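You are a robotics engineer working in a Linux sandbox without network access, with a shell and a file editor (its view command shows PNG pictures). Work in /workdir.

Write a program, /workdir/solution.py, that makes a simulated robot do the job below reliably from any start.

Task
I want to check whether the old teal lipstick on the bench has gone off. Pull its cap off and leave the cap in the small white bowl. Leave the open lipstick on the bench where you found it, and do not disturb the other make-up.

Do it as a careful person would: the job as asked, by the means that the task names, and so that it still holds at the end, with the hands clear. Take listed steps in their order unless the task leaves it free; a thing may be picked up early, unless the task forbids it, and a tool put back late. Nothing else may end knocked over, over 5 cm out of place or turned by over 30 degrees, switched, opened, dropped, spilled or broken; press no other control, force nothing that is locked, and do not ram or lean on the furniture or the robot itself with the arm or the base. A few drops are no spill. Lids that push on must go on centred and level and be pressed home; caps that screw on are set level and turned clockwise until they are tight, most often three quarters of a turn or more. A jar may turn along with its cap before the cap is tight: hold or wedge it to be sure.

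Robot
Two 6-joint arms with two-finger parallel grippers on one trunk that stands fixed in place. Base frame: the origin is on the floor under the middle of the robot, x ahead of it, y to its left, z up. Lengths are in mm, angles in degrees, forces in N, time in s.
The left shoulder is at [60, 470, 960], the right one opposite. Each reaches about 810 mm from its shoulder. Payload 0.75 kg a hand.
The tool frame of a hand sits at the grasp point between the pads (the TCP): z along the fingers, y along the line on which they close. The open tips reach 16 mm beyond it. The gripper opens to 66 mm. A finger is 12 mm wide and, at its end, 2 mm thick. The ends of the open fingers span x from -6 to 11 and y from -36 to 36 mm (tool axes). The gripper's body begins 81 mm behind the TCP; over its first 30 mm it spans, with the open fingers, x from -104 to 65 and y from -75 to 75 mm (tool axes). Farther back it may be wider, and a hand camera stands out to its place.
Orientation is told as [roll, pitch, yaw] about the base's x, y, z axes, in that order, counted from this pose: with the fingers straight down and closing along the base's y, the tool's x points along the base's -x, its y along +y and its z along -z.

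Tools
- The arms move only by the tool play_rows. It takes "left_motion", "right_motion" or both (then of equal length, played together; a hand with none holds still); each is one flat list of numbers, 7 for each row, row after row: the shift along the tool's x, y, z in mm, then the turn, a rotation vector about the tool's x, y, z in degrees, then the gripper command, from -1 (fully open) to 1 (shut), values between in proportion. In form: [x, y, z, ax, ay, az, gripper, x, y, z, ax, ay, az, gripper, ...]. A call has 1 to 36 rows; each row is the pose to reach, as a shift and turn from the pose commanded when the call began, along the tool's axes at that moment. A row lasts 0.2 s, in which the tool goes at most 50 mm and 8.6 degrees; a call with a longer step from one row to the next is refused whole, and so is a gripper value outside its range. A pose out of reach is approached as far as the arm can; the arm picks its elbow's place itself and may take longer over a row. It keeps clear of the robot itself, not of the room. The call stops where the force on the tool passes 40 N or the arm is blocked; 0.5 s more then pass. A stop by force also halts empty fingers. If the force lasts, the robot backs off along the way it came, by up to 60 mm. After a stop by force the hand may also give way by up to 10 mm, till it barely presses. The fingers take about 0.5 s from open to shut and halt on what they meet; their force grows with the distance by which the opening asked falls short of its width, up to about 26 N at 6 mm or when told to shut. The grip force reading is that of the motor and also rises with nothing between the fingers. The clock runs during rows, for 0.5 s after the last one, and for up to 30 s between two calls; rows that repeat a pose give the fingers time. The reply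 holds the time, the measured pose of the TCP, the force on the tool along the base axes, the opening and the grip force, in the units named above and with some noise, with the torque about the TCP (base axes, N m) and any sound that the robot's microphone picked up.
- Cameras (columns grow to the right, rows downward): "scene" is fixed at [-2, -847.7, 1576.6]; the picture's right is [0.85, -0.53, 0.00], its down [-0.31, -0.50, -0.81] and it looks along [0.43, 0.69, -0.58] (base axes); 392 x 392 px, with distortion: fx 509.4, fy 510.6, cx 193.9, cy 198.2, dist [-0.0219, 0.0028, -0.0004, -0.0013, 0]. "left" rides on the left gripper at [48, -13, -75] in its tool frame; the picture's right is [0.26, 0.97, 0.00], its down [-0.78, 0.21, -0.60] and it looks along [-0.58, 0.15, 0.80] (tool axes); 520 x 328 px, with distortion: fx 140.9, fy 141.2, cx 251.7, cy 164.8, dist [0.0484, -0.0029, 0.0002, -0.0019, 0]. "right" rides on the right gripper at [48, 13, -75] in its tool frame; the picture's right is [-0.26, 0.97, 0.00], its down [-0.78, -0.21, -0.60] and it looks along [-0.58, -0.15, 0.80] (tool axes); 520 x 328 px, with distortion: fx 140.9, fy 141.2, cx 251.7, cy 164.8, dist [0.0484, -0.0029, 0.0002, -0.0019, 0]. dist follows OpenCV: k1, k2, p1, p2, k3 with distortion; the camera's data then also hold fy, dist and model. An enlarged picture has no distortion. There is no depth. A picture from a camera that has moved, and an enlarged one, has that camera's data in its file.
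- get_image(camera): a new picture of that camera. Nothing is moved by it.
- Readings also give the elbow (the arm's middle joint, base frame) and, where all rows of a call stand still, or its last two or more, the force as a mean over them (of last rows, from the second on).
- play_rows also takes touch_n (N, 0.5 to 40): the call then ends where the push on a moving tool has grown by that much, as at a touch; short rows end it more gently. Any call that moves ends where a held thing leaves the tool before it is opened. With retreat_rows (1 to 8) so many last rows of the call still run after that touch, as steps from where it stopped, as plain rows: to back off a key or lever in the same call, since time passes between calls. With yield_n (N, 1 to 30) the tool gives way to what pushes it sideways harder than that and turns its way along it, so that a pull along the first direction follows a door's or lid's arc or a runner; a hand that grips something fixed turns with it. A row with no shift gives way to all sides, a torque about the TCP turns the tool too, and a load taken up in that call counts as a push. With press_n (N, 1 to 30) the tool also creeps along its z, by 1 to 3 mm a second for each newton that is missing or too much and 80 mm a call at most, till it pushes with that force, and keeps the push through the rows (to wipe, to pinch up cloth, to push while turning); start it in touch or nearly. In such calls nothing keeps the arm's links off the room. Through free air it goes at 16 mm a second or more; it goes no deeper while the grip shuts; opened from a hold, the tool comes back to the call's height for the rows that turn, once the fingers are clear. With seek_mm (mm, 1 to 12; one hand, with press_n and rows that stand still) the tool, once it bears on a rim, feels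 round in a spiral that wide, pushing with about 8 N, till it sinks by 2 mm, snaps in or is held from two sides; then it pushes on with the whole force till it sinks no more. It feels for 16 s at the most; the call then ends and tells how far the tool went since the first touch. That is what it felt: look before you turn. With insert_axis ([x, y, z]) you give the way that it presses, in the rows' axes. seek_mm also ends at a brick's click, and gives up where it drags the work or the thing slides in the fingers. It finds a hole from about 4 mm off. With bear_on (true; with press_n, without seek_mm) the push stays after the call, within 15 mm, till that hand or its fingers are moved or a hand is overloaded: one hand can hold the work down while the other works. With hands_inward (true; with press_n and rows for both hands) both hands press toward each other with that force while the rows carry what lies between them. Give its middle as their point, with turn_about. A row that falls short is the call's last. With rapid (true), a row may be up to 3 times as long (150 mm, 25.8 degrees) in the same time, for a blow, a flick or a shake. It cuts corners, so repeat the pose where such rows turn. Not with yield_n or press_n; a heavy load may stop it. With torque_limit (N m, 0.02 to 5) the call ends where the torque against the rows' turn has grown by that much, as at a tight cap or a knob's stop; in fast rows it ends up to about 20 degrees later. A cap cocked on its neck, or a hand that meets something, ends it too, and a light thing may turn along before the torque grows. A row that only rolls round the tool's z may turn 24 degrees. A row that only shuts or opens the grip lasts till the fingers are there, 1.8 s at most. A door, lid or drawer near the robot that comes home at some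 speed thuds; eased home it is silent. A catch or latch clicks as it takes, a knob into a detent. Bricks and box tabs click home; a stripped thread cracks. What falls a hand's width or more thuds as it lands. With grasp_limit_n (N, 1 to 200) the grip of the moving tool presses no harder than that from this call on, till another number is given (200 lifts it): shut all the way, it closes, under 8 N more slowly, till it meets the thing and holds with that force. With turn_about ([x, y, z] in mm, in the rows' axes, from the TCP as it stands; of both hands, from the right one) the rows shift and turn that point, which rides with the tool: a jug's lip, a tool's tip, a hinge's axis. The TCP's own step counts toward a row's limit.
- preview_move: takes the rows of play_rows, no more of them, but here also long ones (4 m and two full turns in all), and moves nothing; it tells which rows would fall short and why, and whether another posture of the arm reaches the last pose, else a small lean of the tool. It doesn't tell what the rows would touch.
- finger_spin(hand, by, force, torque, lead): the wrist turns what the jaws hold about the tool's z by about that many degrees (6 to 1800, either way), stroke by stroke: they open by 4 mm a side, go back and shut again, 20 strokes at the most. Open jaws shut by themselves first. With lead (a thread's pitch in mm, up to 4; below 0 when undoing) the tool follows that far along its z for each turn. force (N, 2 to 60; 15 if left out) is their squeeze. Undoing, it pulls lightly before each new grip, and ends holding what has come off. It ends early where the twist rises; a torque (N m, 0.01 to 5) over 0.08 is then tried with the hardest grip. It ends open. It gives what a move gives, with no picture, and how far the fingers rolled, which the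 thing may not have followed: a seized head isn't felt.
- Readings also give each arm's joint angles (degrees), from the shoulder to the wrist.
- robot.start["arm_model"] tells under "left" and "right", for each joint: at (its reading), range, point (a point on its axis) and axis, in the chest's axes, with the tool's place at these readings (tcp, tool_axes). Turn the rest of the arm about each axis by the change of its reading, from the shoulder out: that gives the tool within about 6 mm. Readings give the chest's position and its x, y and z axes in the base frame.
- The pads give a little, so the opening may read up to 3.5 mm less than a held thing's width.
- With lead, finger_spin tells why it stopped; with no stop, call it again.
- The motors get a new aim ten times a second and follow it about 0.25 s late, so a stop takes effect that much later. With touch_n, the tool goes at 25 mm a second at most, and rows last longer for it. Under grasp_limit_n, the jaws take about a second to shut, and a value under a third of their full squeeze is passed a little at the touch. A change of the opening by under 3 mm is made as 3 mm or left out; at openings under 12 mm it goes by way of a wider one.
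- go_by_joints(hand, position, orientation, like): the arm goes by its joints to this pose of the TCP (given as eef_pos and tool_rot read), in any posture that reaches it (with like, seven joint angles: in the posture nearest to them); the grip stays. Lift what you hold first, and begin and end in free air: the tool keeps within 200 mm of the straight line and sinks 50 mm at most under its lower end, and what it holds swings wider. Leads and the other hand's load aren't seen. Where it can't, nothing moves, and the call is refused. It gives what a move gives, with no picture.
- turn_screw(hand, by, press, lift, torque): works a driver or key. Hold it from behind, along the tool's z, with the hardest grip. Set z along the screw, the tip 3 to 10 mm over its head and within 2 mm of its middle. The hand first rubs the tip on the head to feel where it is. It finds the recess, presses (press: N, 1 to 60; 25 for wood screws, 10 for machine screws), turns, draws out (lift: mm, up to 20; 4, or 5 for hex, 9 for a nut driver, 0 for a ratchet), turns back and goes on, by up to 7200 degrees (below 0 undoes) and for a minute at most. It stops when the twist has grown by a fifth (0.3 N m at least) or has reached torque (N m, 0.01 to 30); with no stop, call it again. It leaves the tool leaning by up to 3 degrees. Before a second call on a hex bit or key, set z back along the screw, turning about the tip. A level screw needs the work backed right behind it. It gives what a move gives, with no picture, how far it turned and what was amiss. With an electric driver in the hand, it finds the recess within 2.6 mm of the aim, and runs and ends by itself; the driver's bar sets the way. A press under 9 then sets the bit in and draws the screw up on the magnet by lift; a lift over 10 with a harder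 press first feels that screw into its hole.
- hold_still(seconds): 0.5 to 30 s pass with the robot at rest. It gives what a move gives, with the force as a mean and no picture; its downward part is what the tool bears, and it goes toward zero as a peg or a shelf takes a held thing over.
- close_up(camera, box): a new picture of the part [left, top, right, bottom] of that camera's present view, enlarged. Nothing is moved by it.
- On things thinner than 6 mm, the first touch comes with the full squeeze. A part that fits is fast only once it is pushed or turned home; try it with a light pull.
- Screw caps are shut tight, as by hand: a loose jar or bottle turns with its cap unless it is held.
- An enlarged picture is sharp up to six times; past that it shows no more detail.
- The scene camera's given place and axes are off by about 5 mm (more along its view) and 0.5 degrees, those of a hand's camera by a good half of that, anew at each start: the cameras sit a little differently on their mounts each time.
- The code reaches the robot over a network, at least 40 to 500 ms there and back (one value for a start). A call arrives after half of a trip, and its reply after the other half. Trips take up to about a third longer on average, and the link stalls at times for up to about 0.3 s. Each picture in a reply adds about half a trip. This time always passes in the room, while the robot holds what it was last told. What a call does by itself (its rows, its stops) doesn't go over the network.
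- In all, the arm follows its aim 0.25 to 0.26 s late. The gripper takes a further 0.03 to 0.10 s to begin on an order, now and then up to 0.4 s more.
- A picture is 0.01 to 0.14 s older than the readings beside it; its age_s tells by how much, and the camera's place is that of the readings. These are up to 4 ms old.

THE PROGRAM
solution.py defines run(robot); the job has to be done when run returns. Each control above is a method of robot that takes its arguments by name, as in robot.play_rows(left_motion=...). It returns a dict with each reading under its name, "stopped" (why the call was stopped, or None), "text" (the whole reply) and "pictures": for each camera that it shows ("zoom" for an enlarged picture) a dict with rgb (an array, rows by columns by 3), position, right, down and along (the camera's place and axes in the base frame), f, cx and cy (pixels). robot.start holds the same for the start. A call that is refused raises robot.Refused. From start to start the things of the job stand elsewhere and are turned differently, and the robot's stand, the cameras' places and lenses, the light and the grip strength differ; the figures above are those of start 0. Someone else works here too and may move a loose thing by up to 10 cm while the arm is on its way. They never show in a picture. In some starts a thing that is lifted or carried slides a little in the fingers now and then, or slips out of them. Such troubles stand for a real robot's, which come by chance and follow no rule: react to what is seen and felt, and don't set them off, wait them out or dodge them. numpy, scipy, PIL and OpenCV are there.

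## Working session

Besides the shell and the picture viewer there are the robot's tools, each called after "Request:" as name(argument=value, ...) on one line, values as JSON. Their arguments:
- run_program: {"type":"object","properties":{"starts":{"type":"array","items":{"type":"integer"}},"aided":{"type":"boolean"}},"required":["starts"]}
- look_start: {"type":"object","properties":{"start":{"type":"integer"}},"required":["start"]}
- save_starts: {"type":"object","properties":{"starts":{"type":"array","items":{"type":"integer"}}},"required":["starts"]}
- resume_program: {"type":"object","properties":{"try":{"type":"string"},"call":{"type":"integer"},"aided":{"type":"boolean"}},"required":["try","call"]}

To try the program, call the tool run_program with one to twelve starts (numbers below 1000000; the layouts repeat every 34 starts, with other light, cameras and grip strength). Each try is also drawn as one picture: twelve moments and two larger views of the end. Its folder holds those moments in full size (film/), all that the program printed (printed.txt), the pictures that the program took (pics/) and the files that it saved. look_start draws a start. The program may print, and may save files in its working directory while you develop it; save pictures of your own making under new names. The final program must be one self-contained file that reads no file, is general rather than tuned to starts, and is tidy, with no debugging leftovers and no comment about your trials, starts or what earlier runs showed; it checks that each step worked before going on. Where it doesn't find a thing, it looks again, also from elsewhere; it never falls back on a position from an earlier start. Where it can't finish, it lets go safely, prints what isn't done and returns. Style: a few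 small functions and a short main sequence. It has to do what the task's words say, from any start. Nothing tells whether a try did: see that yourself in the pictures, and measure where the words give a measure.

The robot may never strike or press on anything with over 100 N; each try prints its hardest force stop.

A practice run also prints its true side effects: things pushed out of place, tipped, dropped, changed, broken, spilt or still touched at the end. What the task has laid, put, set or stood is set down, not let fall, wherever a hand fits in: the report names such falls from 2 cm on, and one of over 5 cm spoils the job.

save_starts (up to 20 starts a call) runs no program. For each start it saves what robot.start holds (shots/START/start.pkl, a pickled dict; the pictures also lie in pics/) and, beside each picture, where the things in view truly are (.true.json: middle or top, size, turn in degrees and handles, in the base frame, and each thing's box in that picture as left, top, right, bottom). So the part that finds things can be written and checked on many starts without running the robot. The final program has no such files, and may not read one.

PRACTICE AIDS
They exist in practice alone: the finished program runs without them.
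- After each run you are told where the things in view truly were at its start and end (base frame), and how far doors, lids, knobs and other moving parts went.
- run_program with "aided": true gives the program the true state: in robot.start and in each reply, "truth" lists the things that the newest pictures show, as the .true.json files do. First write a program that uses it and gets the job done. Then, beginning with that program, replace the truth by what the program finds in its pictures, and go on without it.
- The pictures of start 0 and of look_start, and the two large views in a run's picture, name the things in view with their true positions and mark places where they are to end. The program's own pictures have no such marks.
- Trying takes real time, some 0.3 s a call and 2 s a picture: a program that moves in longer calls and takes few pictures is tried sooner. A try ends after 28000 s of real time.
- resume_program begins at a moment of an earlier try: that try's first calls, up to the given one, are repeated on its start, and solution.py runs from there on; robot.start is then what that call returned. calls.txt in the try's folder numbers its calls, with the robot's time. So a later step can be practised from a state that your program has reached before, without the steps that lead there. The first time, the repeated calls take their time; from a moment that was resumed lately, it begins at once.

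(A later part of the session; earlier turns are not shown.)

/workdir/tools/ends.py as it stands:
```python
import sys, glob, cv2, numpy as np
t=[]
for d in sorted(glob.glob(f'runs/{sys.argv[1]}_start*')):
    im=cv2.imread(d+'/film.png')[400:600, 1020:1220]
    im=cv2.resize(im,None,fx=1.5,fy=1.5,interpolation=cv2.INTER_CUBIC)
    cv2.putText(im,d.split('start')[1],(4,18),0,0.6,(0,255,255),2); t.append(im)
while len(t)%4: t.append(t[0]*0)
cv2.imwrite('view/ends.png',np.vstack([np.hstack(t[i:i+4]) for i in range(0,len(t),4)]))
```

Request:
run_program(starts=[225,227,228,229,230,231,232,233,234,235,236,237])

```text
start 225: the program ran to its end; ended at 74 s after 56 calls; force stops 0; side effects: none; picture: runs/024_start225/film.png
truly, at the start (base frame, mm): lipstick middle [530.0, -7.0, 749.0], turned -45.0 degrees; small bowl middle [579.0, -237.0, 756.0], turned -9.0 degrees; lipstick cap middle [530.0, -7.0, 787.0], turned -45.0 degrees; lipstick middle [523.0, 129.0, 744.0], turned -111.0 degrees; lipstick middle [522.0, 184.0, 745.0], turned -7.0 degrees; lipstick cap middle [527.0, 222.0, 745.0], turned -7.0 degrees; lipstick cap middle [558.0, 115.0, 744.0], turned -111.0 degrees; left bench drawer middle [334.0, 217.0, 631.0], slid to 0.0 (shut 0.0, open 320.0); lipstick middle [568.0, 289.0, 745.0], turned -78.0 degrees; lipstick middle [624.0, 69.0, 745.0], turned -64.0 degrees; lip cream tube middle [481.0, 400.0, 745.0], turned -123.0 degrees; lipstick cap middle [604.0, 297.0, 745.0], turned -78.0 degrees; lipstick cap middle [658.0, 86.0, 745.0], turned -64.0 degrees
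truly, at the end (base frame, mm): lipstick middle [531.0, -6.0, 749.0], turned -45.0 degrees; small bowl middle [579.0, -237.0, 756.0], turned -9.0 degrees; lipstick cap middle [578.0, -241.0, 765.0], turned -41.0 degrees; lipstick middle [523.0, 129.0, 744.0], turned -111.0 degrees; lipstick cap middle [558.0, 115.0, 744.0], turned -111.0 degrees; lipstick middle [522.0, 184.0, 745.0], turned -7.0 degrees; party pink lipstick sleeve middle [531.0, -6.0, 784.0], turned to 0.0 degrees (shut 0.0, open 300.0); lipstick cap middle [527.0, 222.0, 745.0], turned -7.0 degrees; lipstick middle [624.0, 69.0, 745.0], turned -64.0 degrees; lipstick cap middle [658.0, 86.0, 745.0], turned -64.0 degrees; lipstick middle [568.0, 289.0, 745.0], turned -78.0 degrees; lipstick cap middle [604.0, 297.0, 745.0], turned -78.0 degrees; lip liner middle [700.0, 254.0, 740.0], turned -131.0 degrees; lipstick middle [747.0, 122.0, 745.0], turned -173.0 degrees; lipstick cap middle [751.0, 85.0, 745.0], turned -173.0 degrees; lip liner cap middle [739.0, 220.0, 741.0], turned -131.0 degrees
truly, parts that move: left bench drawer slides from 0 (shut) to 320 (open) mm: 0 at the start, 0 to 0 on the way, 0 at the end; party pink lipstick sleeve turns from 0 (shut) to 300 (open) degrees: 0 at the start, 0 to 0 on the way, 0 at the end; right bench drawer slides from 0 (shut) to 320 (open) mm: 0 at the start, 0 to 0 on the way, 0 at the end

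start 227: the program ran to its end; ended at 80 s after 54 calls; force stops 0; side effects: none; picture: runs/024_start227/film.png
truly, at the start (base frame, mm): lipstick middle [495.0, -42.0, 749.0], turned -45.0 degrees; small bowl middle [615.0, -303.0, 756.0], turned -17.0 degrees; lipstick cap middle [495.0, -42.0, 787.0], turned -45.0 degrees; lipstick middle [487.0, 93.0, 744.0], turned -111.0 degrees; lipstick middle [487.0, 149.0, 745.0], turned -7.0 degrees; lipstick cap middle [523.0, 80.0, 744.0], turned -111.0 degrees; lipstick cap middle [492.0, 186.0, 745.0], turned -7.0 degrees; lipstick middle [589.0, 34.0, 745.0], turned -64.0 degrees; lipstick middle [532.0, 253.0, 745.0], turned -78.0 degrees; lipstick cap middle [622.0, 50.0, 745.0], turned -64.0 degrees; left bench drawer middle [299.0, 182.0, 631.0], slid to 0.0 (shut 0.0, open 320.0); lipstick cap middle [569.0, 261.0, 745.0], turned -78.0 degrees; lip cream tube cap middle [490.0, 335.0, 745.0], turned -123.0 degrees; lip cream tube middle [445.0, 364.0, 745.0], turned -123.0 degrees; lip liner middle [665.0, 219.0, 740.0], turned -131.0 degrees; lipstick middle [711.0, 87.0, 745.0], turned -173.0 degrees
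truly, at the end (base frame, mm): lipstick middle [495.0, -43.0, 749.0], turned -45.0 degrees; small bowl middle [615.0, -303.0, 756.0], turned -17.0 degrees; lipstick cap middle [619.0, -309.0, 765.0], turned -45.0 degrees; lipstick middle [487.0, 93.0, 744.0], turned -111.0 degrees; lipstick cap middle [523.0, 80.0, 744.0], turned -111.0 degrees; lipstick middle [487.0, 149.0, 745.0], turned -7.0 degrees; party pink lipstick sleeve middle [495.0, -43.0, 784.0], turned to -0.0 degrees (shut 0.0, open 300.0); lipstick cap middle [492.0, 186.0, 745.0], turned -7.0 degrees; lipstick middle [589.0, 34.0, 745.0], turned -64.0 degrees; lipstick cap middle [622.0, 50.0, 745.0], turned -64.0 degrees; lipstick middle [532.0, 253.0, 745.0], turned -78.0 degrees; lipstick cap middle [569.0, 261.0, 745.0], turned -78.0 degrees; lip liner middle [665.0, 219.0, 740.0], turned -131.0 degrees; lipstick middle [711.0, 87.0, 745.0], turned -173.0 degrees; lipstick cap middle [716.0, 49.0, 745.0], turned -173.0 degrees; lip liner cap middle [704.0, 184.0, 741.0], turned -131.0 degrees
truly, parts that move: left bench drawer slides from 0 (shut) to 320 (open) mm: 0 at the start, 0 to 0 on the way, 0 at the end; party pink lipstick sleeve turns from 0 (shut) to 300 (open) degrees: -0 at the start, -0 to -0 on the way, -0 at the end; right bench drawer slides from 0 (shut) to 320 (open) mm: 0 at the start, 0 to 0 on the way, 0 at the end

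start 228: the program ran to its end; ended at 84 s after 54 calls; force stops 0; side effects: none; picture: runs/024_start228/film.png
truly, at the start (base frame, mm): lipstick middle [570.0, 20.0, 749.0], turned -90.0 degrees; small bowl middle [433.0, -172.0, 756.0], turned 172.0 degrees; lipstick cap middle [570.0, 20.0, 787.0], turned -90.0 degrees; lip gloss middle [703.0, -168.0, 743.0], turned -117.0 degrees; lipstick middle [690.0, 7.0, 745.0], turned -109.0 degrees; lipstick middle [661.0, 121.0, 744.0], turned -156.0 degrees; liquid lipstick middle [673.0, -279.0, 743.0], turned -66.0 degrees
truly, at the end (base frame, mm): lipstick middle [570.0, 18.0, 749.0], turned -90.0 degrees; small bowl middle [433.0, -172.0, 756.0], turned 172.0 degrees; lipstick cap middle [434.0, -179.0, 765.0], turned -82.0 degrees; party pink lipstick sleeve middle [570.0, 18.0, 784.0], turned to 0.0 degrees (shut 0.0, open 300.0); lipstick middle [661.0, 121.0, 744.0], turned -156.0 degrees; lipstick cap middle [676.0, 87.0, 744.0], turned -156.0 degrees; lipstick middle [700.0, 161.0, 745.0], turned -52.0 degrees; lipstick cap middle [729.0, 184.0, 745.0], turned -52.0 degrees; lipstick middle [690.0, 7.0, 745.0], turned -109.0 degrees; liquid lipstick middle [673.0, -279.0, 743.0], turned -66.0 degrees; lipstick cap middle [726.0, -5.0, 745.0], turned -109.0 degrees; right bench drawer middle [590.0, -318.0, 631.0], slid to 0.0 (shut 0.0, open 320.0); lipstick middle [806.0, 202.0, 745.0], turned -123.0 degrees; liquid lipstick cap middle [694.0, -269.0, 743.0], turned -66.0 degrees; lip gloss middle [703.0, -168.0, 743.0], turned -117.0 degrees; lipstick cap middle [837.0, 182.0, 745.0], turned -123.0 degrees
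truly, parts that move: party pink lipstick sleeve turns from 0 (shut) to 300 (open) degrees: 0 at the start, 0 to 0 on the way, 0 at the end; right bench drawer slides from 0 (shut) to 320 (open) mm: 0 at the start, 0 to 0 on the way, 0 at the end

start 229: the program ran to its end; ended at 84 s after 61 calls; force stops 0; side effects: none; picture: runs/024_start229/film.png
truly, at the start (base frame, mm): lipstick middle [530.0, -7.0, 749.0], turned -45.0 degrees; small bowl middle [633.0, -224.0, 756.0], turned -149.0 degrees; lipstick cap middle [530.0, -7.0, 787.0], turned -45.0 degrees; lipstick middle [523.0, 129.0, 744.0], turned -111.0 degrees; lipstick middle [523.0, 184.0, 745.0], turned -7.0 degrees; lipstick cap middle [558.0, 115.0, 744.0], turned -111.0 degrees; lipstick cap middle [527.0, 221.0, 745.0], turned -7.0 degrees; lipstick middle [624.0, 69.0, 745.0], turned -64.0 degrees; lipstick middle [568.0, 289.0, 745.0], turned -78.0 degrees; left bench drawer middle [334.0, 217.0, 631.0], slid to 0.0 (shut 0.0, open 320.0); lipstick cap middle [658.0, 86.0, 745.0], turned -64.0 degrees; lip cream tube cap middle [525.0, 370.0, 745.0], turned -123.0 degrees; lip cream tube middle [481.0, 399.0, 745.0], turned -123.0 degrees; lipstick cap middle [605.0, 296.0, 745.0], turned -78.0 degrees
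truly, at the end (base frame, mm): lipstick middle [530.0, -6.0, 749.0], turned -46.0 degrees; small bowl middle [633.0, -224.0, 756.0], turned -149.0 degrees; lipstick cap middle [634.0, -226.0, 765.0], turned -45.0 degrees; lipstick middle [523.0, 129.0, 744.0], turned -111.0 degrees; lipstick cap middle [558.0, 115.0, 744.0], turned -111.0 degrees; lipstick middle [523.0, 184.0, 745.0], turned -7.0 degrees; party pink lipstick sleeve middle [530.0, -6.0, 784.0], turned to 0.0 degrees (shut 0.0, open 300.0); lipstick cap middle [527.0, 221.0, 745.0], turned -7.0 degrees; lipstick middle [624.0, 69.0, 745.0], turned -64.0 degrees; lipstick cap middle [658.0, 86.0, 745.0], turned -64.0 degrees; lipstick cap middle [605.0, 296.0, 745.0], turned -78.0 degrees; lip liner middle [700.0, 254.0, 740.0], turned -131.0 degrees; lipstick middle [747.0, 122.0, 745.0], turned -173.0 degrees; liquid lipstick middle [814.0, -145.0, 743.0], turned -21.0 degrees; lipstick cap middle [751.0, 85.0, 745.0], turned -173.0 degrees; lip cream tube cap middle [525.0, 370.0, 745.0], turned -123.0 degrees
truly, parts that move: left bench drawer slides from 0 (shut) to 320 (open) mm: 0 at the start, 0 to 0 on the way, 0 at the end; party pink lipstick sleeve turns from 0 (shut) to 300 (open) degrees: 0 at the start, 0 to 0 on the way, 0 at the end; right bench drawer slides from 0 (shut) to 320 (open) mm: 0 at the start, 0 to 0 on the way, 0 at the end

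start 230: the program ran to its end; ended at 73 s after 54 calls; force stops 0; side effects: none; picture: runs/024_start230/film.png
truly, at the start (base frame, mm): lipstick middle [566.0, 28.0, 749.0], turned -45.0 degrees; small bowl middle [528.0, -98.0, 756.0], turned 102.0 degrees; lipstick cap middle [566.0, 28.0, 787.0], turned -45.0 degrees; lipstick middle [558.0, 164.0, 744.0], turned -111.0 degrees; lipstick cap middle [593.0, 150.0, 744.0], turned -111.0 degrees
truly, at the end (base frame, mm): lipstick middle [565.0, 29.0, 749.0], turned -48.0 degrees; small bowl middle [528.0, -98.0, 756.0], turned 102.0 degrees; lipstick cap middle [527.0, -103.0, 765.0], turned -34.0 degrees; lipstick middle [558.0, 164.0, 744.0], turned -111.0 degrees; lipstick cap middle [593.0, 150.0, 744.0], turned -111.0 degrees; lipstick middle [558.0, 219.0, 745.0], turned -7.0 degrees; party pink lipstick tip middle [565.0, 29.0, 791.0], slid to -0.0 (shut 0.0, open 15.0); party pink lipstick sleeve middle [565.0, 29.0, 784.0], turned to 0.0 degrees (shut 0.0, open 300.0); lipstick cap middle [562.0, 257.0, 745.0], turned -7.0 degrees; lipstick middle [659.0, 104.0, 745.0], turned -64.0 degrees; lipstick cap middle [693.0, 121.0, 745.0], turned -64.0 degrees; lipstick middle [603.0, 324.0, 745.0], turned -78.0 degrees; lipstick cap middle [640.0, 332.0, 745.0], turned -78.0 degrees; lip liner middle [736.0, 289.0, 740.0], turned -131.0 degrees; lipstick middle [782.0, 157.0, 745.0], turned -173.0 degrees; lipstick cap middle [787.0, 120.0, 745.0], turned -173.0 degrees
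truly, parts that move: party pink lipstick sleeve turns from 0 (shut) to 300 (open) degrees: 0 at the start, 0 to 0 on the way, 0 at the end; party pink lipstick tip slides from 0 (shut) to 15 (open) mm: -0 at the start, -0 to -0 on the way, -0 at the end

start 231: the program ran to its end; ended at 74 s after 52 calls; force stops 0; side effects: none; picture: runs/024_start231/film.png
truly, at the start (base frame, mm): lipstick middle [530.0, -7.0, 749.0], turned -45.0 degrees; small bowl middle [514.0, -152.0, 756.0], turned 168.0 degrees; lipstick cap middle [530.0, -7.0, 787.0], turned -45.0 degrees; lipstick middle [523.0, 129.0, 744.0], turned -111.0 degrees; lipstick middle [523.0, 184.0, 745.0], turned -7.0 degrees; lipstick cap middle [527.0, 221.0, 745.0], turned -7.0 degrees; lipstick cap middle [558.0, 115.0, 744.0], turned -111.0 degrees; lipstick middle [568.0, 289.0, 745.0], turned -78.0 degrees; lipstick middle [624.0, 69.0, 745.0], turned -64.0 degrees; left bench drawer middle [334.0, 217.0, 631.0], slid to 0.0 (shut 0.0, open 320.0); lip cream tube middle [481.0, 399.0, 745.0], turned -123.0 degrees; lip cream tube cap middle [525.0, 370.0, 745.0], turned -123.0 degrees
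truly, at the end (base frame, mm): lipstick middle [529.0, -9.0, 749.0], turned -45.0 degrees; small bowl middle [514.0, -152.0, 756.0], turned 168.0 degrees; lipstick cap middle [516.0, -156.0, 765.0], turned -45.0 degrees; lipstick middle [523.0, 129.0, 744.0], turned -111.0 degrees; lipstick cap middle [558.0, 115.0, 744.0], turned -111.0 degrees; lipstick middle [523.0, 184.0, 745.0], turned -7.0 degrees; party pink lipstick tip middle [530.0, -9.0, 791.0], slid to -0.0 (shut 0.0, open 15.0); party pink lipstick sleeve middle [529.0, -9.0, 784.0], turned to -0.0 degrees (shut 0.0, open 300.0); lipstick cap middle [527.0, 221.0, 745.0], turned -7.0 degrees; lipstick middle [624.0, 69.0, 745.0], turned -64.0 degrees; lipstick cap middle [658.0, 86.0, 745.0], turned -64.0 degrees; lipstick middle [568.0, 289.0, 745.0], turned -78.0 degrees; lipstick cap middle [605.0, 296.0, 745.0], turned -78.0 degrees; lip liner middle [700.0, 254.0, 740.0], turned -131.0 degrees; lipstick middle [747.0, 122.0, 745.0], turned -173.0 degrees; lipstick cap middle [751.0, 85.0, 745.0], turned -173.0 degrees
truly, parts that move: left bench drawer slides from 0 (shut) to 320 (open) mm: 0 at the start, 0 to 0 on the way, 0 at the end; party pink lipstick sleeve turns from 0 (shut) to 300 (open) degrees: -0 at the start, -0 to -0 on the way, -0 at the end; party pink lipstick tip slides from 0 (shut) to 15 (open) mm: -0 at the start, -0 to -0 on the way, -0 at the end

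start 232: the program ran to its end; ended at 74 s after 54 calls; force stops 0; side effects: none; picture: runs/024_start232/film.png
truly, at the start (base frame, mm): lipstick middle [495.0, -42.0, 749.0], turned -45.0 degrees; small bowl middle [665.0, -260.0, 756.0], turned -39.0 degrees; lipstick cap middle [495.0, -42.0, 787.0], turned -45.0 degrees; lipstick middle [487.0, 149.0, 745.0], turned -7.0 degrees; lipstick middle [487.0, 93.0, 744.0], turned -111.0 degrees; lipstick cap middle [492.0, 186.0, 745.0], turned -7.0 degrees; lipstick cap middle [523.0, 80.0, 744.0], turned -111.0 degrees; lipstick middle [532.0, 253.0, 745.0], turned -78.0 degrees; lip cream tube middle [445.0, 364.0, 745.0], turned -123.0 degrees; lip cream tube cap middle [490.0, 335.0, 745.0], turned -123.0 degrees; lipstick cap middle [569.0, 261.0, 745.0], turned -78.0 degrees; lipstick middle [589.0, 34.0, 745.0], turned -64.0 degrees; left bench drawer middle [299.0, 182.0, 631.0], slid to 0.0 (shut 0.0, open 320.0); lipstick cap middle [622.0, 50.0, 745.0], turned -64.0 degrees
truly, at the end (base frame, mm): lipstick middle [494.0, -44.0, 749.0], turned -45.0 degrees; small bowl middle [665.0, -260.0, 756.0], turned -39.0 degrees; lipstick cap middle [664.0, -264.0, 765.0], turned -49.0 degrees; lipstick middle [487.0, 93.0, 744.0], turned -111.0 degrees; lipstick cap middle [523.0, 80.0, 744.0], turned -111.0 degrees; lipstick middle [487.0, 149.0, 745.0], turned -7.0 degrees; party pink lipstick sleeve middle [494.0, -44.0, 784.0], turned to 0.2 degrees (shut 0.0, open 300.0); lipstick cap middle [492.0, 186.0, 745.0], turned -7.0 degrees; lipstick middle [589.0, 34.0, 745.0], turned -64.0 degrees; lipstick cap middle [622.0, 50.0, 745.0], turned -64.0 degrees; lipstick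 middle [532.0, 253.0, 745.0], turned -78.0 degrees; liquid lipstick middle [779.0, -181.0, 743.0], turned -21.0 degrees; lipstick cap middle [569.0, 261.0, 745.0], turned -78.0 degrees; right bench drawer middle [748.0, -267.0, 631.0], slid to 0.0 (shut 0.0, open 320.0); lip liner middle [665.0, 219.0, 740.0], turned -131.0 degrees; lipstick middle [711.0, 87.0, 745.0], turned -173.0 degrees
truly, parts that move: left bench drawer slides from 0 (shut) to 320 (open) mm: 0 at the start, 0 to 0 on the way, 0 at the end; party pink lipstick sleeve turns from 0 (shut) to 300 (open) degrees: 0.2 at the start, 0.2 to 0.2 on the way, 0.2 at the end; right bench drawer slides from 0 (shut) to 320 (open) mm: 0 at the start, 0 to 0 on the way, 0 at the end

start 233: the program ran to its end; ended at 67 s after 55 calls; force stops 0; side effects: none; picture: runs/024_start233/film.png
truly, at the start (base frame, mm): lipstick middle [530.0, -7.0, 749.0], turned -45.0 degrees; small bowl middle [518.0, -167.0, 756.0], turned -72.0 degrees; lipstick middle [522.0, 184.0, 745.0], turned -7.0 degrees; lipstick middle [523.0, 129.0, 744.0], turned -111.0 degrees; lipstick cap middle [527.0, 222.0, 745.0], turned -7.0 degrees; lipstick cap middle [530.0, -7.0, 787.0], turned -45.0 degrees; lipstick cap middle [558.0, 115.0, 744.0], turned -111.0 degrees; lipstick middle [568.0, 289.0, 745.0], turned -78.0 degrees; lip cream tube cap middle [525.0, 371.0, 745.0], turned -123.0 degrees; lipstick middle [624.0, 69.0, 745.0], turned -64.0 degrees; lip cream tube middle [481.0, 400.0, 745.0], turned -123.0 degrees; lipstick cap middle [604.0, 297.0, 745.0], turned -78.0 degrees; left bench drawer middle [334.0, 217.0, 631.0], slid to 0.0 (shut 0.0, open 320.0); lipstick cap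 middle [658.0, 86.0, 745.0], turned -64.0 degrees; lip liner middle [700.0, 254.0, 740.0], turned -131.0 degrees; lip colour pan middle [428.0, 499.0, 741.0], turned -51.0 degrees
truly, at the end (base frame, mm): lipstick middle [529.0, -9.0, 749.0], turned -45.0 degrees; small bowl middle [518.0, -167.0, 756.0], turned -72.0 degrees; lipstick cap middle [517.0, -173.0, 765.0], turned -45.0 degrees; lipstick middle [523.0, 129.0, 744.0], turned -111.0 degrees; lipstick cap middle [558.0, 115.0, 744.0], turned -111.0 degrees; lipstick middle [522.0, 184.0, 745.0], turned -7.0 degrees; party pink lipstick tip middle [530.0, -8.0, 791.0], slid to 0.0 (shut 0.0, open 15.0); party pink lipstick sleeve middle [529.0, -9.0, 784.0], turned to 0.0 degrees (shut 0.0, open 300.0); lipstick cap middle [527.0, 222.0, 745.0], turned -7.0 degrees; lipstick middle [624.0, 69.0, 745.0], turned -64.0 degrees; lipstick cap middle [658.0, 86.0, 745.0], turned -64.0 degrees; lipstick middle [568.0, 289.0, 745.0], turned -78.0 degrees; lipstick cap middle [604.0, 297.0, 745.0], turned -78.0 degrees; lip liner middle [700.0, 254.0, 740.0], turned -131.0 degrees; lipstick middle [747.0, 122.0, 745.0], turned -173.0 degrees; lipstick cap middle [751.0, 85.0, 745.0], turned -173.0 degrees
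truly, parts that move: left bench drawer slides from 0 (shut) to 320 (open) mm: 0 at the start, 0 to 0 on the way, 0 at the end; party pink lipstick sleeve turns from 0 (shut) to 300 (open) degrees: 0 at the start, 0 to 0 on the way, 0 at the end; party pink lipstick tip slides from 0 (shut) to 15 (open) mm: 0 at the start, 0 to 0 on the way, 0 at the end

start 234: the program ran to its end; ended at 72 s after 52 calls; force stops 0; side effects: none; picture: runs/024_start234/film.png
truly, at the start (base frame, mm): lipstick middle [530.0, -7.0, 749.0], turned -45.0 degrees; small bowl middle [540.0, -146.0, 756.0], turned 8.0 degrees; lipstick cap middle [530.0, -7.0, 787.0], turned -45.0 degrees; lipstick middle [523.0, 129.0, 744.0], turned -111.0 degrees; lipstick middle [523.0, 184.0, 745.0], turned -7.0 degrees; lipstick cap middle [527.0, 221.0, 745.0], turned -7.0 degrees; lipstick cap middle [558.0, 115.0, 744.0], turned -111.0 degrees
truly, at the end (base frame, mm): lipstick middle [531.0, -7.0, 749.0], turned -45.0 degrees; small bowl middle [540.0, -146.0, 756.0], turned 8.0 degrees; lipstick cap middle [540.0, -150.0, 765.0], turned -42.0 degrees; lipstick middle [523.0, 129.0, 744.0], turned -111.0 degrees; lipstick cap middle [558.0, 115.0, 744.0], turned -111.0 degrees; lipstick middle [523.0, 184.0, 745.0], turned -7.0 degrees; party pink lipstick tip middle [531.0, -7.0, 791.0], slid to -0.0 (shut 0.0, open 15.0); party pink lipstick sleeve middle [531.0, -7.0, 784.0], turned to 0.0 degrees (shut 0.0, open 300.0); lipstick cap middle [527.0, 221.0, 745.0], turned -7.0 degrees; lipstick middle [624.0, 69.0, 745.0], turned -64.0 degrees; lipstick cap middle [658.0, 86.0, 745.0], turned -64.0 degrees; lipstick middle [568.0, 289.0, 745.0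], turned -78.0 degrees; lipstick cap middle [605.0, 296.0, 745.0], turned -78.0 degrees; lip liner middle [700.0, 254.0, 740.0], turned -131.0 degrees; lipstick middle [747.0, 122.0, 745.0], turned -173.0 degrees; lipstick cap middle [751.0, 85.0, 745.0], turned -173.0 degrees
truly, parts that move: party pink lipstick sleeve turns from 0 (shut) to 300 (open) degrees: 0 at the start, 0 to 0 on the way, 0 at the end; party pink lipstick tip slides from 0 (shut) to 15 (open) mm: -0 at the start, -0 to -0 on the way, -0 at the end

start 235: the program ran to its end; ended at 70 s after 54 calls; force stops 0; side effects: none; picture: runs/024_start235/film.png
truly, at the start (base frame, mm): lipstick middle [530.0, -7.0, 749.0], turned -45.0 degrees; small bowl middle [583.0, -217.0, 756.0], turned 112.0 degrees; lipstick cap middle [530.0, -7.0, 787.0], turned -45.0 degrees; lipstick middle [523.0, 129.0, 744.0], turned -111.0 degrees; lipstick middle [523.0, 184.0, 745.0], turned -7.0 degrees; lipstick cap middle [558.0, 115.0, 744.0], turned -111.0 degrees; lipstick cap middle [527.0, 221.0, 745.0], turned -7.0 degrees
truly, at the end (base frame, mm): lipstick middle [531.0, -7.0, 749.0], turned -45.0 degrees; small bowl middle [583.0, -217.0, 756.0], turned 111.0 degrees; lipstick cap middle [582.0, -222.0, 765.0], turned -38.0 degrees; lipstick middle [523.0, 129.0, 744.0], turned -111.0 degrees; lipstick cap middle [558.0, 115.0, 744.0], turned -111.0 degrees; lipstick middle [523.0, 184.0, 745.0], turned -7.0 degrees; party pink lipstick tip middle [531.0, -7.0, 791.0], slid to 0.0 (shut 0.0, open 15.0); party pink lipstick sleeve middle [531.0, -7.0, 784.0], turned to 0.0 degrees (shut 0.0, open 300.0); lipstick cap middle [527.0, 221.0, 745.0],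 turned -7.0 degrees; lipstick middle [624.0, 69.0, 745.0], turned -64.0 degrees; lipstick cap middle [658.0, 86.0, 745.0], turned -64.0 degrees; lipstick middle [568.0, 289.0, 745.0], turned -78.0 degrees; lipstick cap middle [605.0, 296.0, 745.0], turned -78.0 degrees; lip liner middle [700.0, 254.0, 740.0], turned -131.0 degrees; lipstick middle [747.0, 122.0, 745.0], turned -173.0 degrees; lipstick cap middle [751.0, 85.0, 745.0], turned -173.0 degrees
truly, parts that move: party pink lipstick sleeve turns from 0 (shut) to 300 (open) degrees: 0 at the start, 0 to 0 on the way, 0 at the end; left bench drawer slides from 0 (shut) to 320 (open) mm: 0 at the start, 0 to 0 on the way, 0 at the end; right bench drawer slides from 0 (shut) to 320 (open) mm: 0 at the start, 0 to 0 on the way, 0 at the end; party pink lipstick tip slides from 0 (shut) to 15 (open) mm: 0 at the start, 0 to 0 on the way, 0 at the end

start 236: the program ran to its end; ended at 76 s after 53 calls; force stops 0; side effects: none; picture: runs/024_start236/film.png
truly, at the start (base frame, mm): lipstick middle [495.0, 28.0, 749.0], turned -45.0 degrees; small bowl middle [609.0, -152.0, 756.0], turned 175.0 degrees; lipstick middle [487.0, 164.0, 744.0], turned -111.0 degrees; lipstick middle [487.0, 220.0, 745.0], turned -7.0 degrees; lipstick cap middle [495.0, 28.0, 787.0], turned -45.0 degrees; lipstick cap middle [492.0, 257.0, 745.0], turned -7.0 degrees; lipstick cap middle [522.0, 151.0, 744.0], turned -111.0 degrees; lipstick middle [532.0, 324.0, 745.0], turned -78.0 degrees; lipstick middle [589.0, 105.0, 745.0], turned -64.0 degrees; lipstick cap middle [569.0, 332.0, 745.0], turned -78.0 degrees; lip cream tube cap middle [490.0, 406.0, 745.0], turned -123.0 degrees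; lipstick cap middle [622.0, 121.0, 745.0], turned -64.0 degrees; lip cream tube middle [445.0, 435.0, 745.0], turned -123.0 degrees; left bench drawer middle [298.0, 253.0, 631.0], slid to 0.0 (shut 0.0, open 320.0); lip liner middle [665.0, 290.0, 740.0], turned -131.0 degrees; lipstick middle [711.0, 158.0, 745.0], turned -173.0 degrees
truly, at the end (base frame, mm): lipstick middle [495.0, 28.0, 749.0], turned -45.0 degrees; small bowl middle [609.0, -152.0, 756.0], turned 175.0 degrees; lipstick cap middle [610.0, -157.0, 765.0], turned -45.0 degrees; lipstick middle [487.0, 164.0, 744.0], turned -111.0 degrees; lipstick cap middle [522.0, 151.0, 744.0], turned -111.0 degrees; lipstick middle [487.0, 220.0, 745.0], turned -7.0 degrees; party pink lipstick sleeve middle [495.0, 28.0, 784.0], turned to 0.0 degrees (shut 0.0, open 300.0); lipstick cap middle [492.0, 257.0, 745.0], turned -7.0 degrees; lipstick middle [589.0, 105.0, 745.0], turned -64.0 degrees; lipstick cap middle [622.0, 121.0, 745.0], turned -64.0 degrees; lipstick middle [532.0, 324.0, 745.0], turned -78.0 degrees; lipstick cap middle [569.0, 332.0, 745.0], turned -78.0 degrees; liquid lipstick middle [779.0, -110.0, 743.0], turned -21.0 degrees; lip liner middle [665.0, 290.0, 740.0], turned -131.0 degrees; lipstick middle [711.0, 158.0, 745.0], turned -173.0 degrees; right bench drawer middle [748.0, -196.0, 631.0], slid to 0.0 (shut 0.0, open 320.0)
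truly, parts that move: left bench drawer slides from 0 (shut) to 320 (open) mm: 0 at the start, 0 to 0 on the way, 0 at the end; party pink lipstick sleeve turns from 0 (shut) to 300 (open) degrees: 0 at the start, 0 to 0 on the way, 0 at the end; right bench drawer slides from 0 (shut) to 320 (open) mm: 0 at the start, 0 to 0 on the way, 0 at the end

start 237: the program ran to its end; ended at 70 s after 58 calls; force stops 0; side effects: none; picture: runs/024_start237/film.png
truly, at the start (base frame, mm): lipstick middle [566.0, 28.0, 749.0], turned -45.0 degrees; small bowl middle [527.0, -131.0, 756.0], turned -77.0 degrees; lipstick middle [558.0, 219.0, 745.0], turned -7.0 degrees; lipstick cap middle [562.0, 257.0, 745.0], turned -7.0 degrees; lipstick middle [558.0, 164.0, 744.0], turned -111.0 degrees; lipstick cap middle [566.0, 28.0, 787.0], turned -45.0 degrees; lipstick cap middle [593.0, 150.0, 744.0], turned -111.0 degrees; lipstick middle [603.0, 324.0, 745.0], turned -78.0 degrees; lip cream tube middle [516.0, 435.0, 745.0], turned -123.0 degrees; lip cream tube cap middle [561.0, 406.0, 745.0], turned -123.0 degrees; lipstick cap middle [640.0, 332.0, 745.0], turned -78.0 degrees; left bench drawer middle [369.0, 253.0, 631.0], slid to 0.0 (shut 0.0, open 320.0); lipstick middle [659.0, 104.0, 745.0], turned -64.0 degrees; lip colour pan middle [463.0, 534.0, 741.0], turned -51.0 degrees; lipstick cap middle [693.0, 121.0, 745.0], turned -64.0 degrees; bare ruby lipstick sleeve middle [573.0, 552.0, 784.0], turned to -0.0 degrees (shut 0.0, open 300.0)
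truly, at the end (base frame, mm): lipstick middle [565.0, 28.0, 749.0], turned -45.0 degrees; small bowl middle [527.0, -131.0, 756.0], turned -77.0 degrees; lipstick cap middle [528.0, -134.0, 765.0], turned -35.0 degrees; lipstick middle [558.0, 164.0, 744.0], turned -111.0 degrees; lipstick cap middle [593.0, 150.0, 744.0], turned -111.0 degrees; lipstick middle [558.0, 219.0, 745.0], turned -7.0 degrees; party pink lipstick sleeve middle [565.0, 28.0, 784.0], turned to 0.0 degrees (shut 0.0, open 300.0); lipstick cap middle [562.0, 257.0, 745.0], turned -7.0 degrees; lipstick middle [659.0, 104.0, 745.0], turned -64.0 degrees; lipstick cap middle [693.0, 121.0, 745.0], turned -64.0 degrees; lipstick middle [603.0, 324.0, 745.0], turned -78.0 degrees; lipstick cap middle [640.0, 332.0, 745.0], turned -78.0 degrees; lip liner middle [736.0, 289.0, 740.0], turned -131.0 degrees; lipstick middle [782.0, 157.0, 745.0], turned -173.0 degrees; lipstick cap middle [787.0, 120.0, 745.0], turned -173.0 degrees; lip liner cap middle [775.0, 255.0, 741.0], turned -131.0 degrees
truly, parts that move: left bench drawer slides from 0 (shut) to 320 (open) mm: 0 at the start, 0 to 0 on the way, 0 at the end; bare ruby lipstick sleeve turns from 0 (shut) to 300 (open) degrees: -0 at the start, -0 to -0 on the way, -0 at the end; party pink lipstick sleeve turns from 0 (shut) to 300 (open) degrees: 0 at the start, 0 to 0 on the way, 0 at the end
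```

```bash
cd /workdir && md5sum solution.py tools/final_v2.py && wc -c runs/024_start*/printed.txt | tail -1 && grep -nE "truth|pickle|open\(|_FAULTS|development|Practice" solution.py; grep -n "#" solution.py | cut -c1-130; python tools/ends.py 024
```

```text
eefea57a0e3f7638a8bbe8fd47f0a3af  solution.py
eefea57a0e3f7638a8bbe8fd47f0a3af  tools/final_v2.py
0 total
14:BENCH = 735.0                               # rough height, refined by the hand cameras
15:RADIUS, LENGTH, CAP = 11.0, 75.0, 46.0      # the lipstick, and its cap's length
16:BAND = (25.0, 27.6)                         # heights of the orange band's edges
18:# Outline of a fingertip as its hand's camera sees it: x, y beyond the half opening, z.
21:TIP = np.array([8.5, 0.0, 16.0])            # the lower corner of the fingertips, in tool axes
23:BASE_HOLD, CAP_HOLD, HOVER = 6, 59, 112     # heights of the fingertips over the bench
24:SHARED = np.array([520.0, 0.0, BENCH])      # the middle of what both hands reach
235:    white = np.maximum(white, dark / 2)             # a hand or the cap may hide part of it
258:    WRIST = 199.7                                                   # from the wrist to the TCP
259:    EASY_REACH, FULL_REACH = 574, 590                               # from the shoulder to the wrist
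260:    DEAD_BAND = np.array([0.12, 1.0, 0.33, 0.15, 0.15, 0.0])        # degrees that friction takes
262:    STIFFNESS = np.array([160, 170, 300, 80, 80, 40]) * 1000.0      # N mm a radian
266:        self.slope = self.least_slope = slope       # of the fingers, in degrees below level
267:        self.bench, self.over_load = BENCH, 0       # over_load: tips over a held thing's underside
453:    # A lean toward the camera shows well only from above, with the top in view.
485:    for back in (30, 12, 0, None, None, None):      # three steps in, then corrections
520:        # With the arm stretched, the elbow's friction alone would read almost as an overload.
```

View /workdir/view/ends.png

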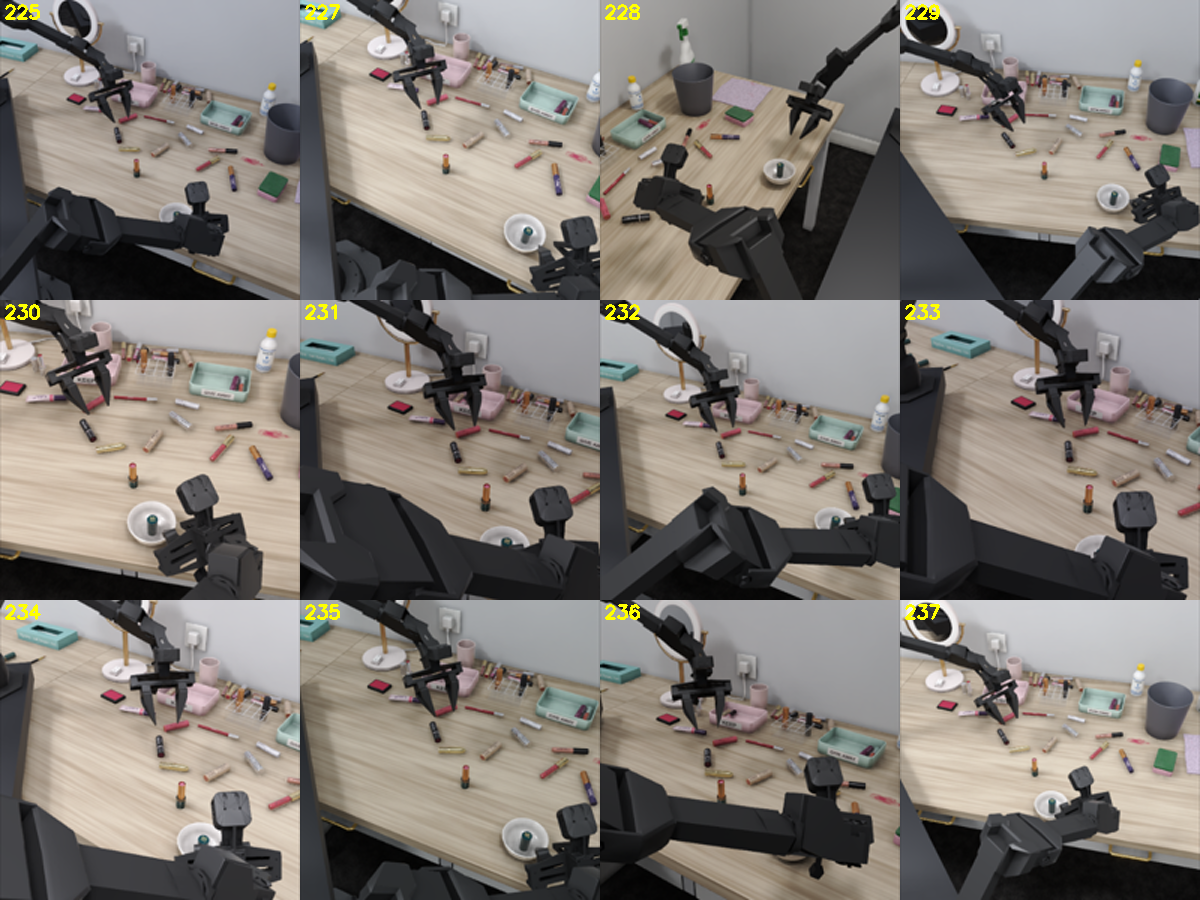

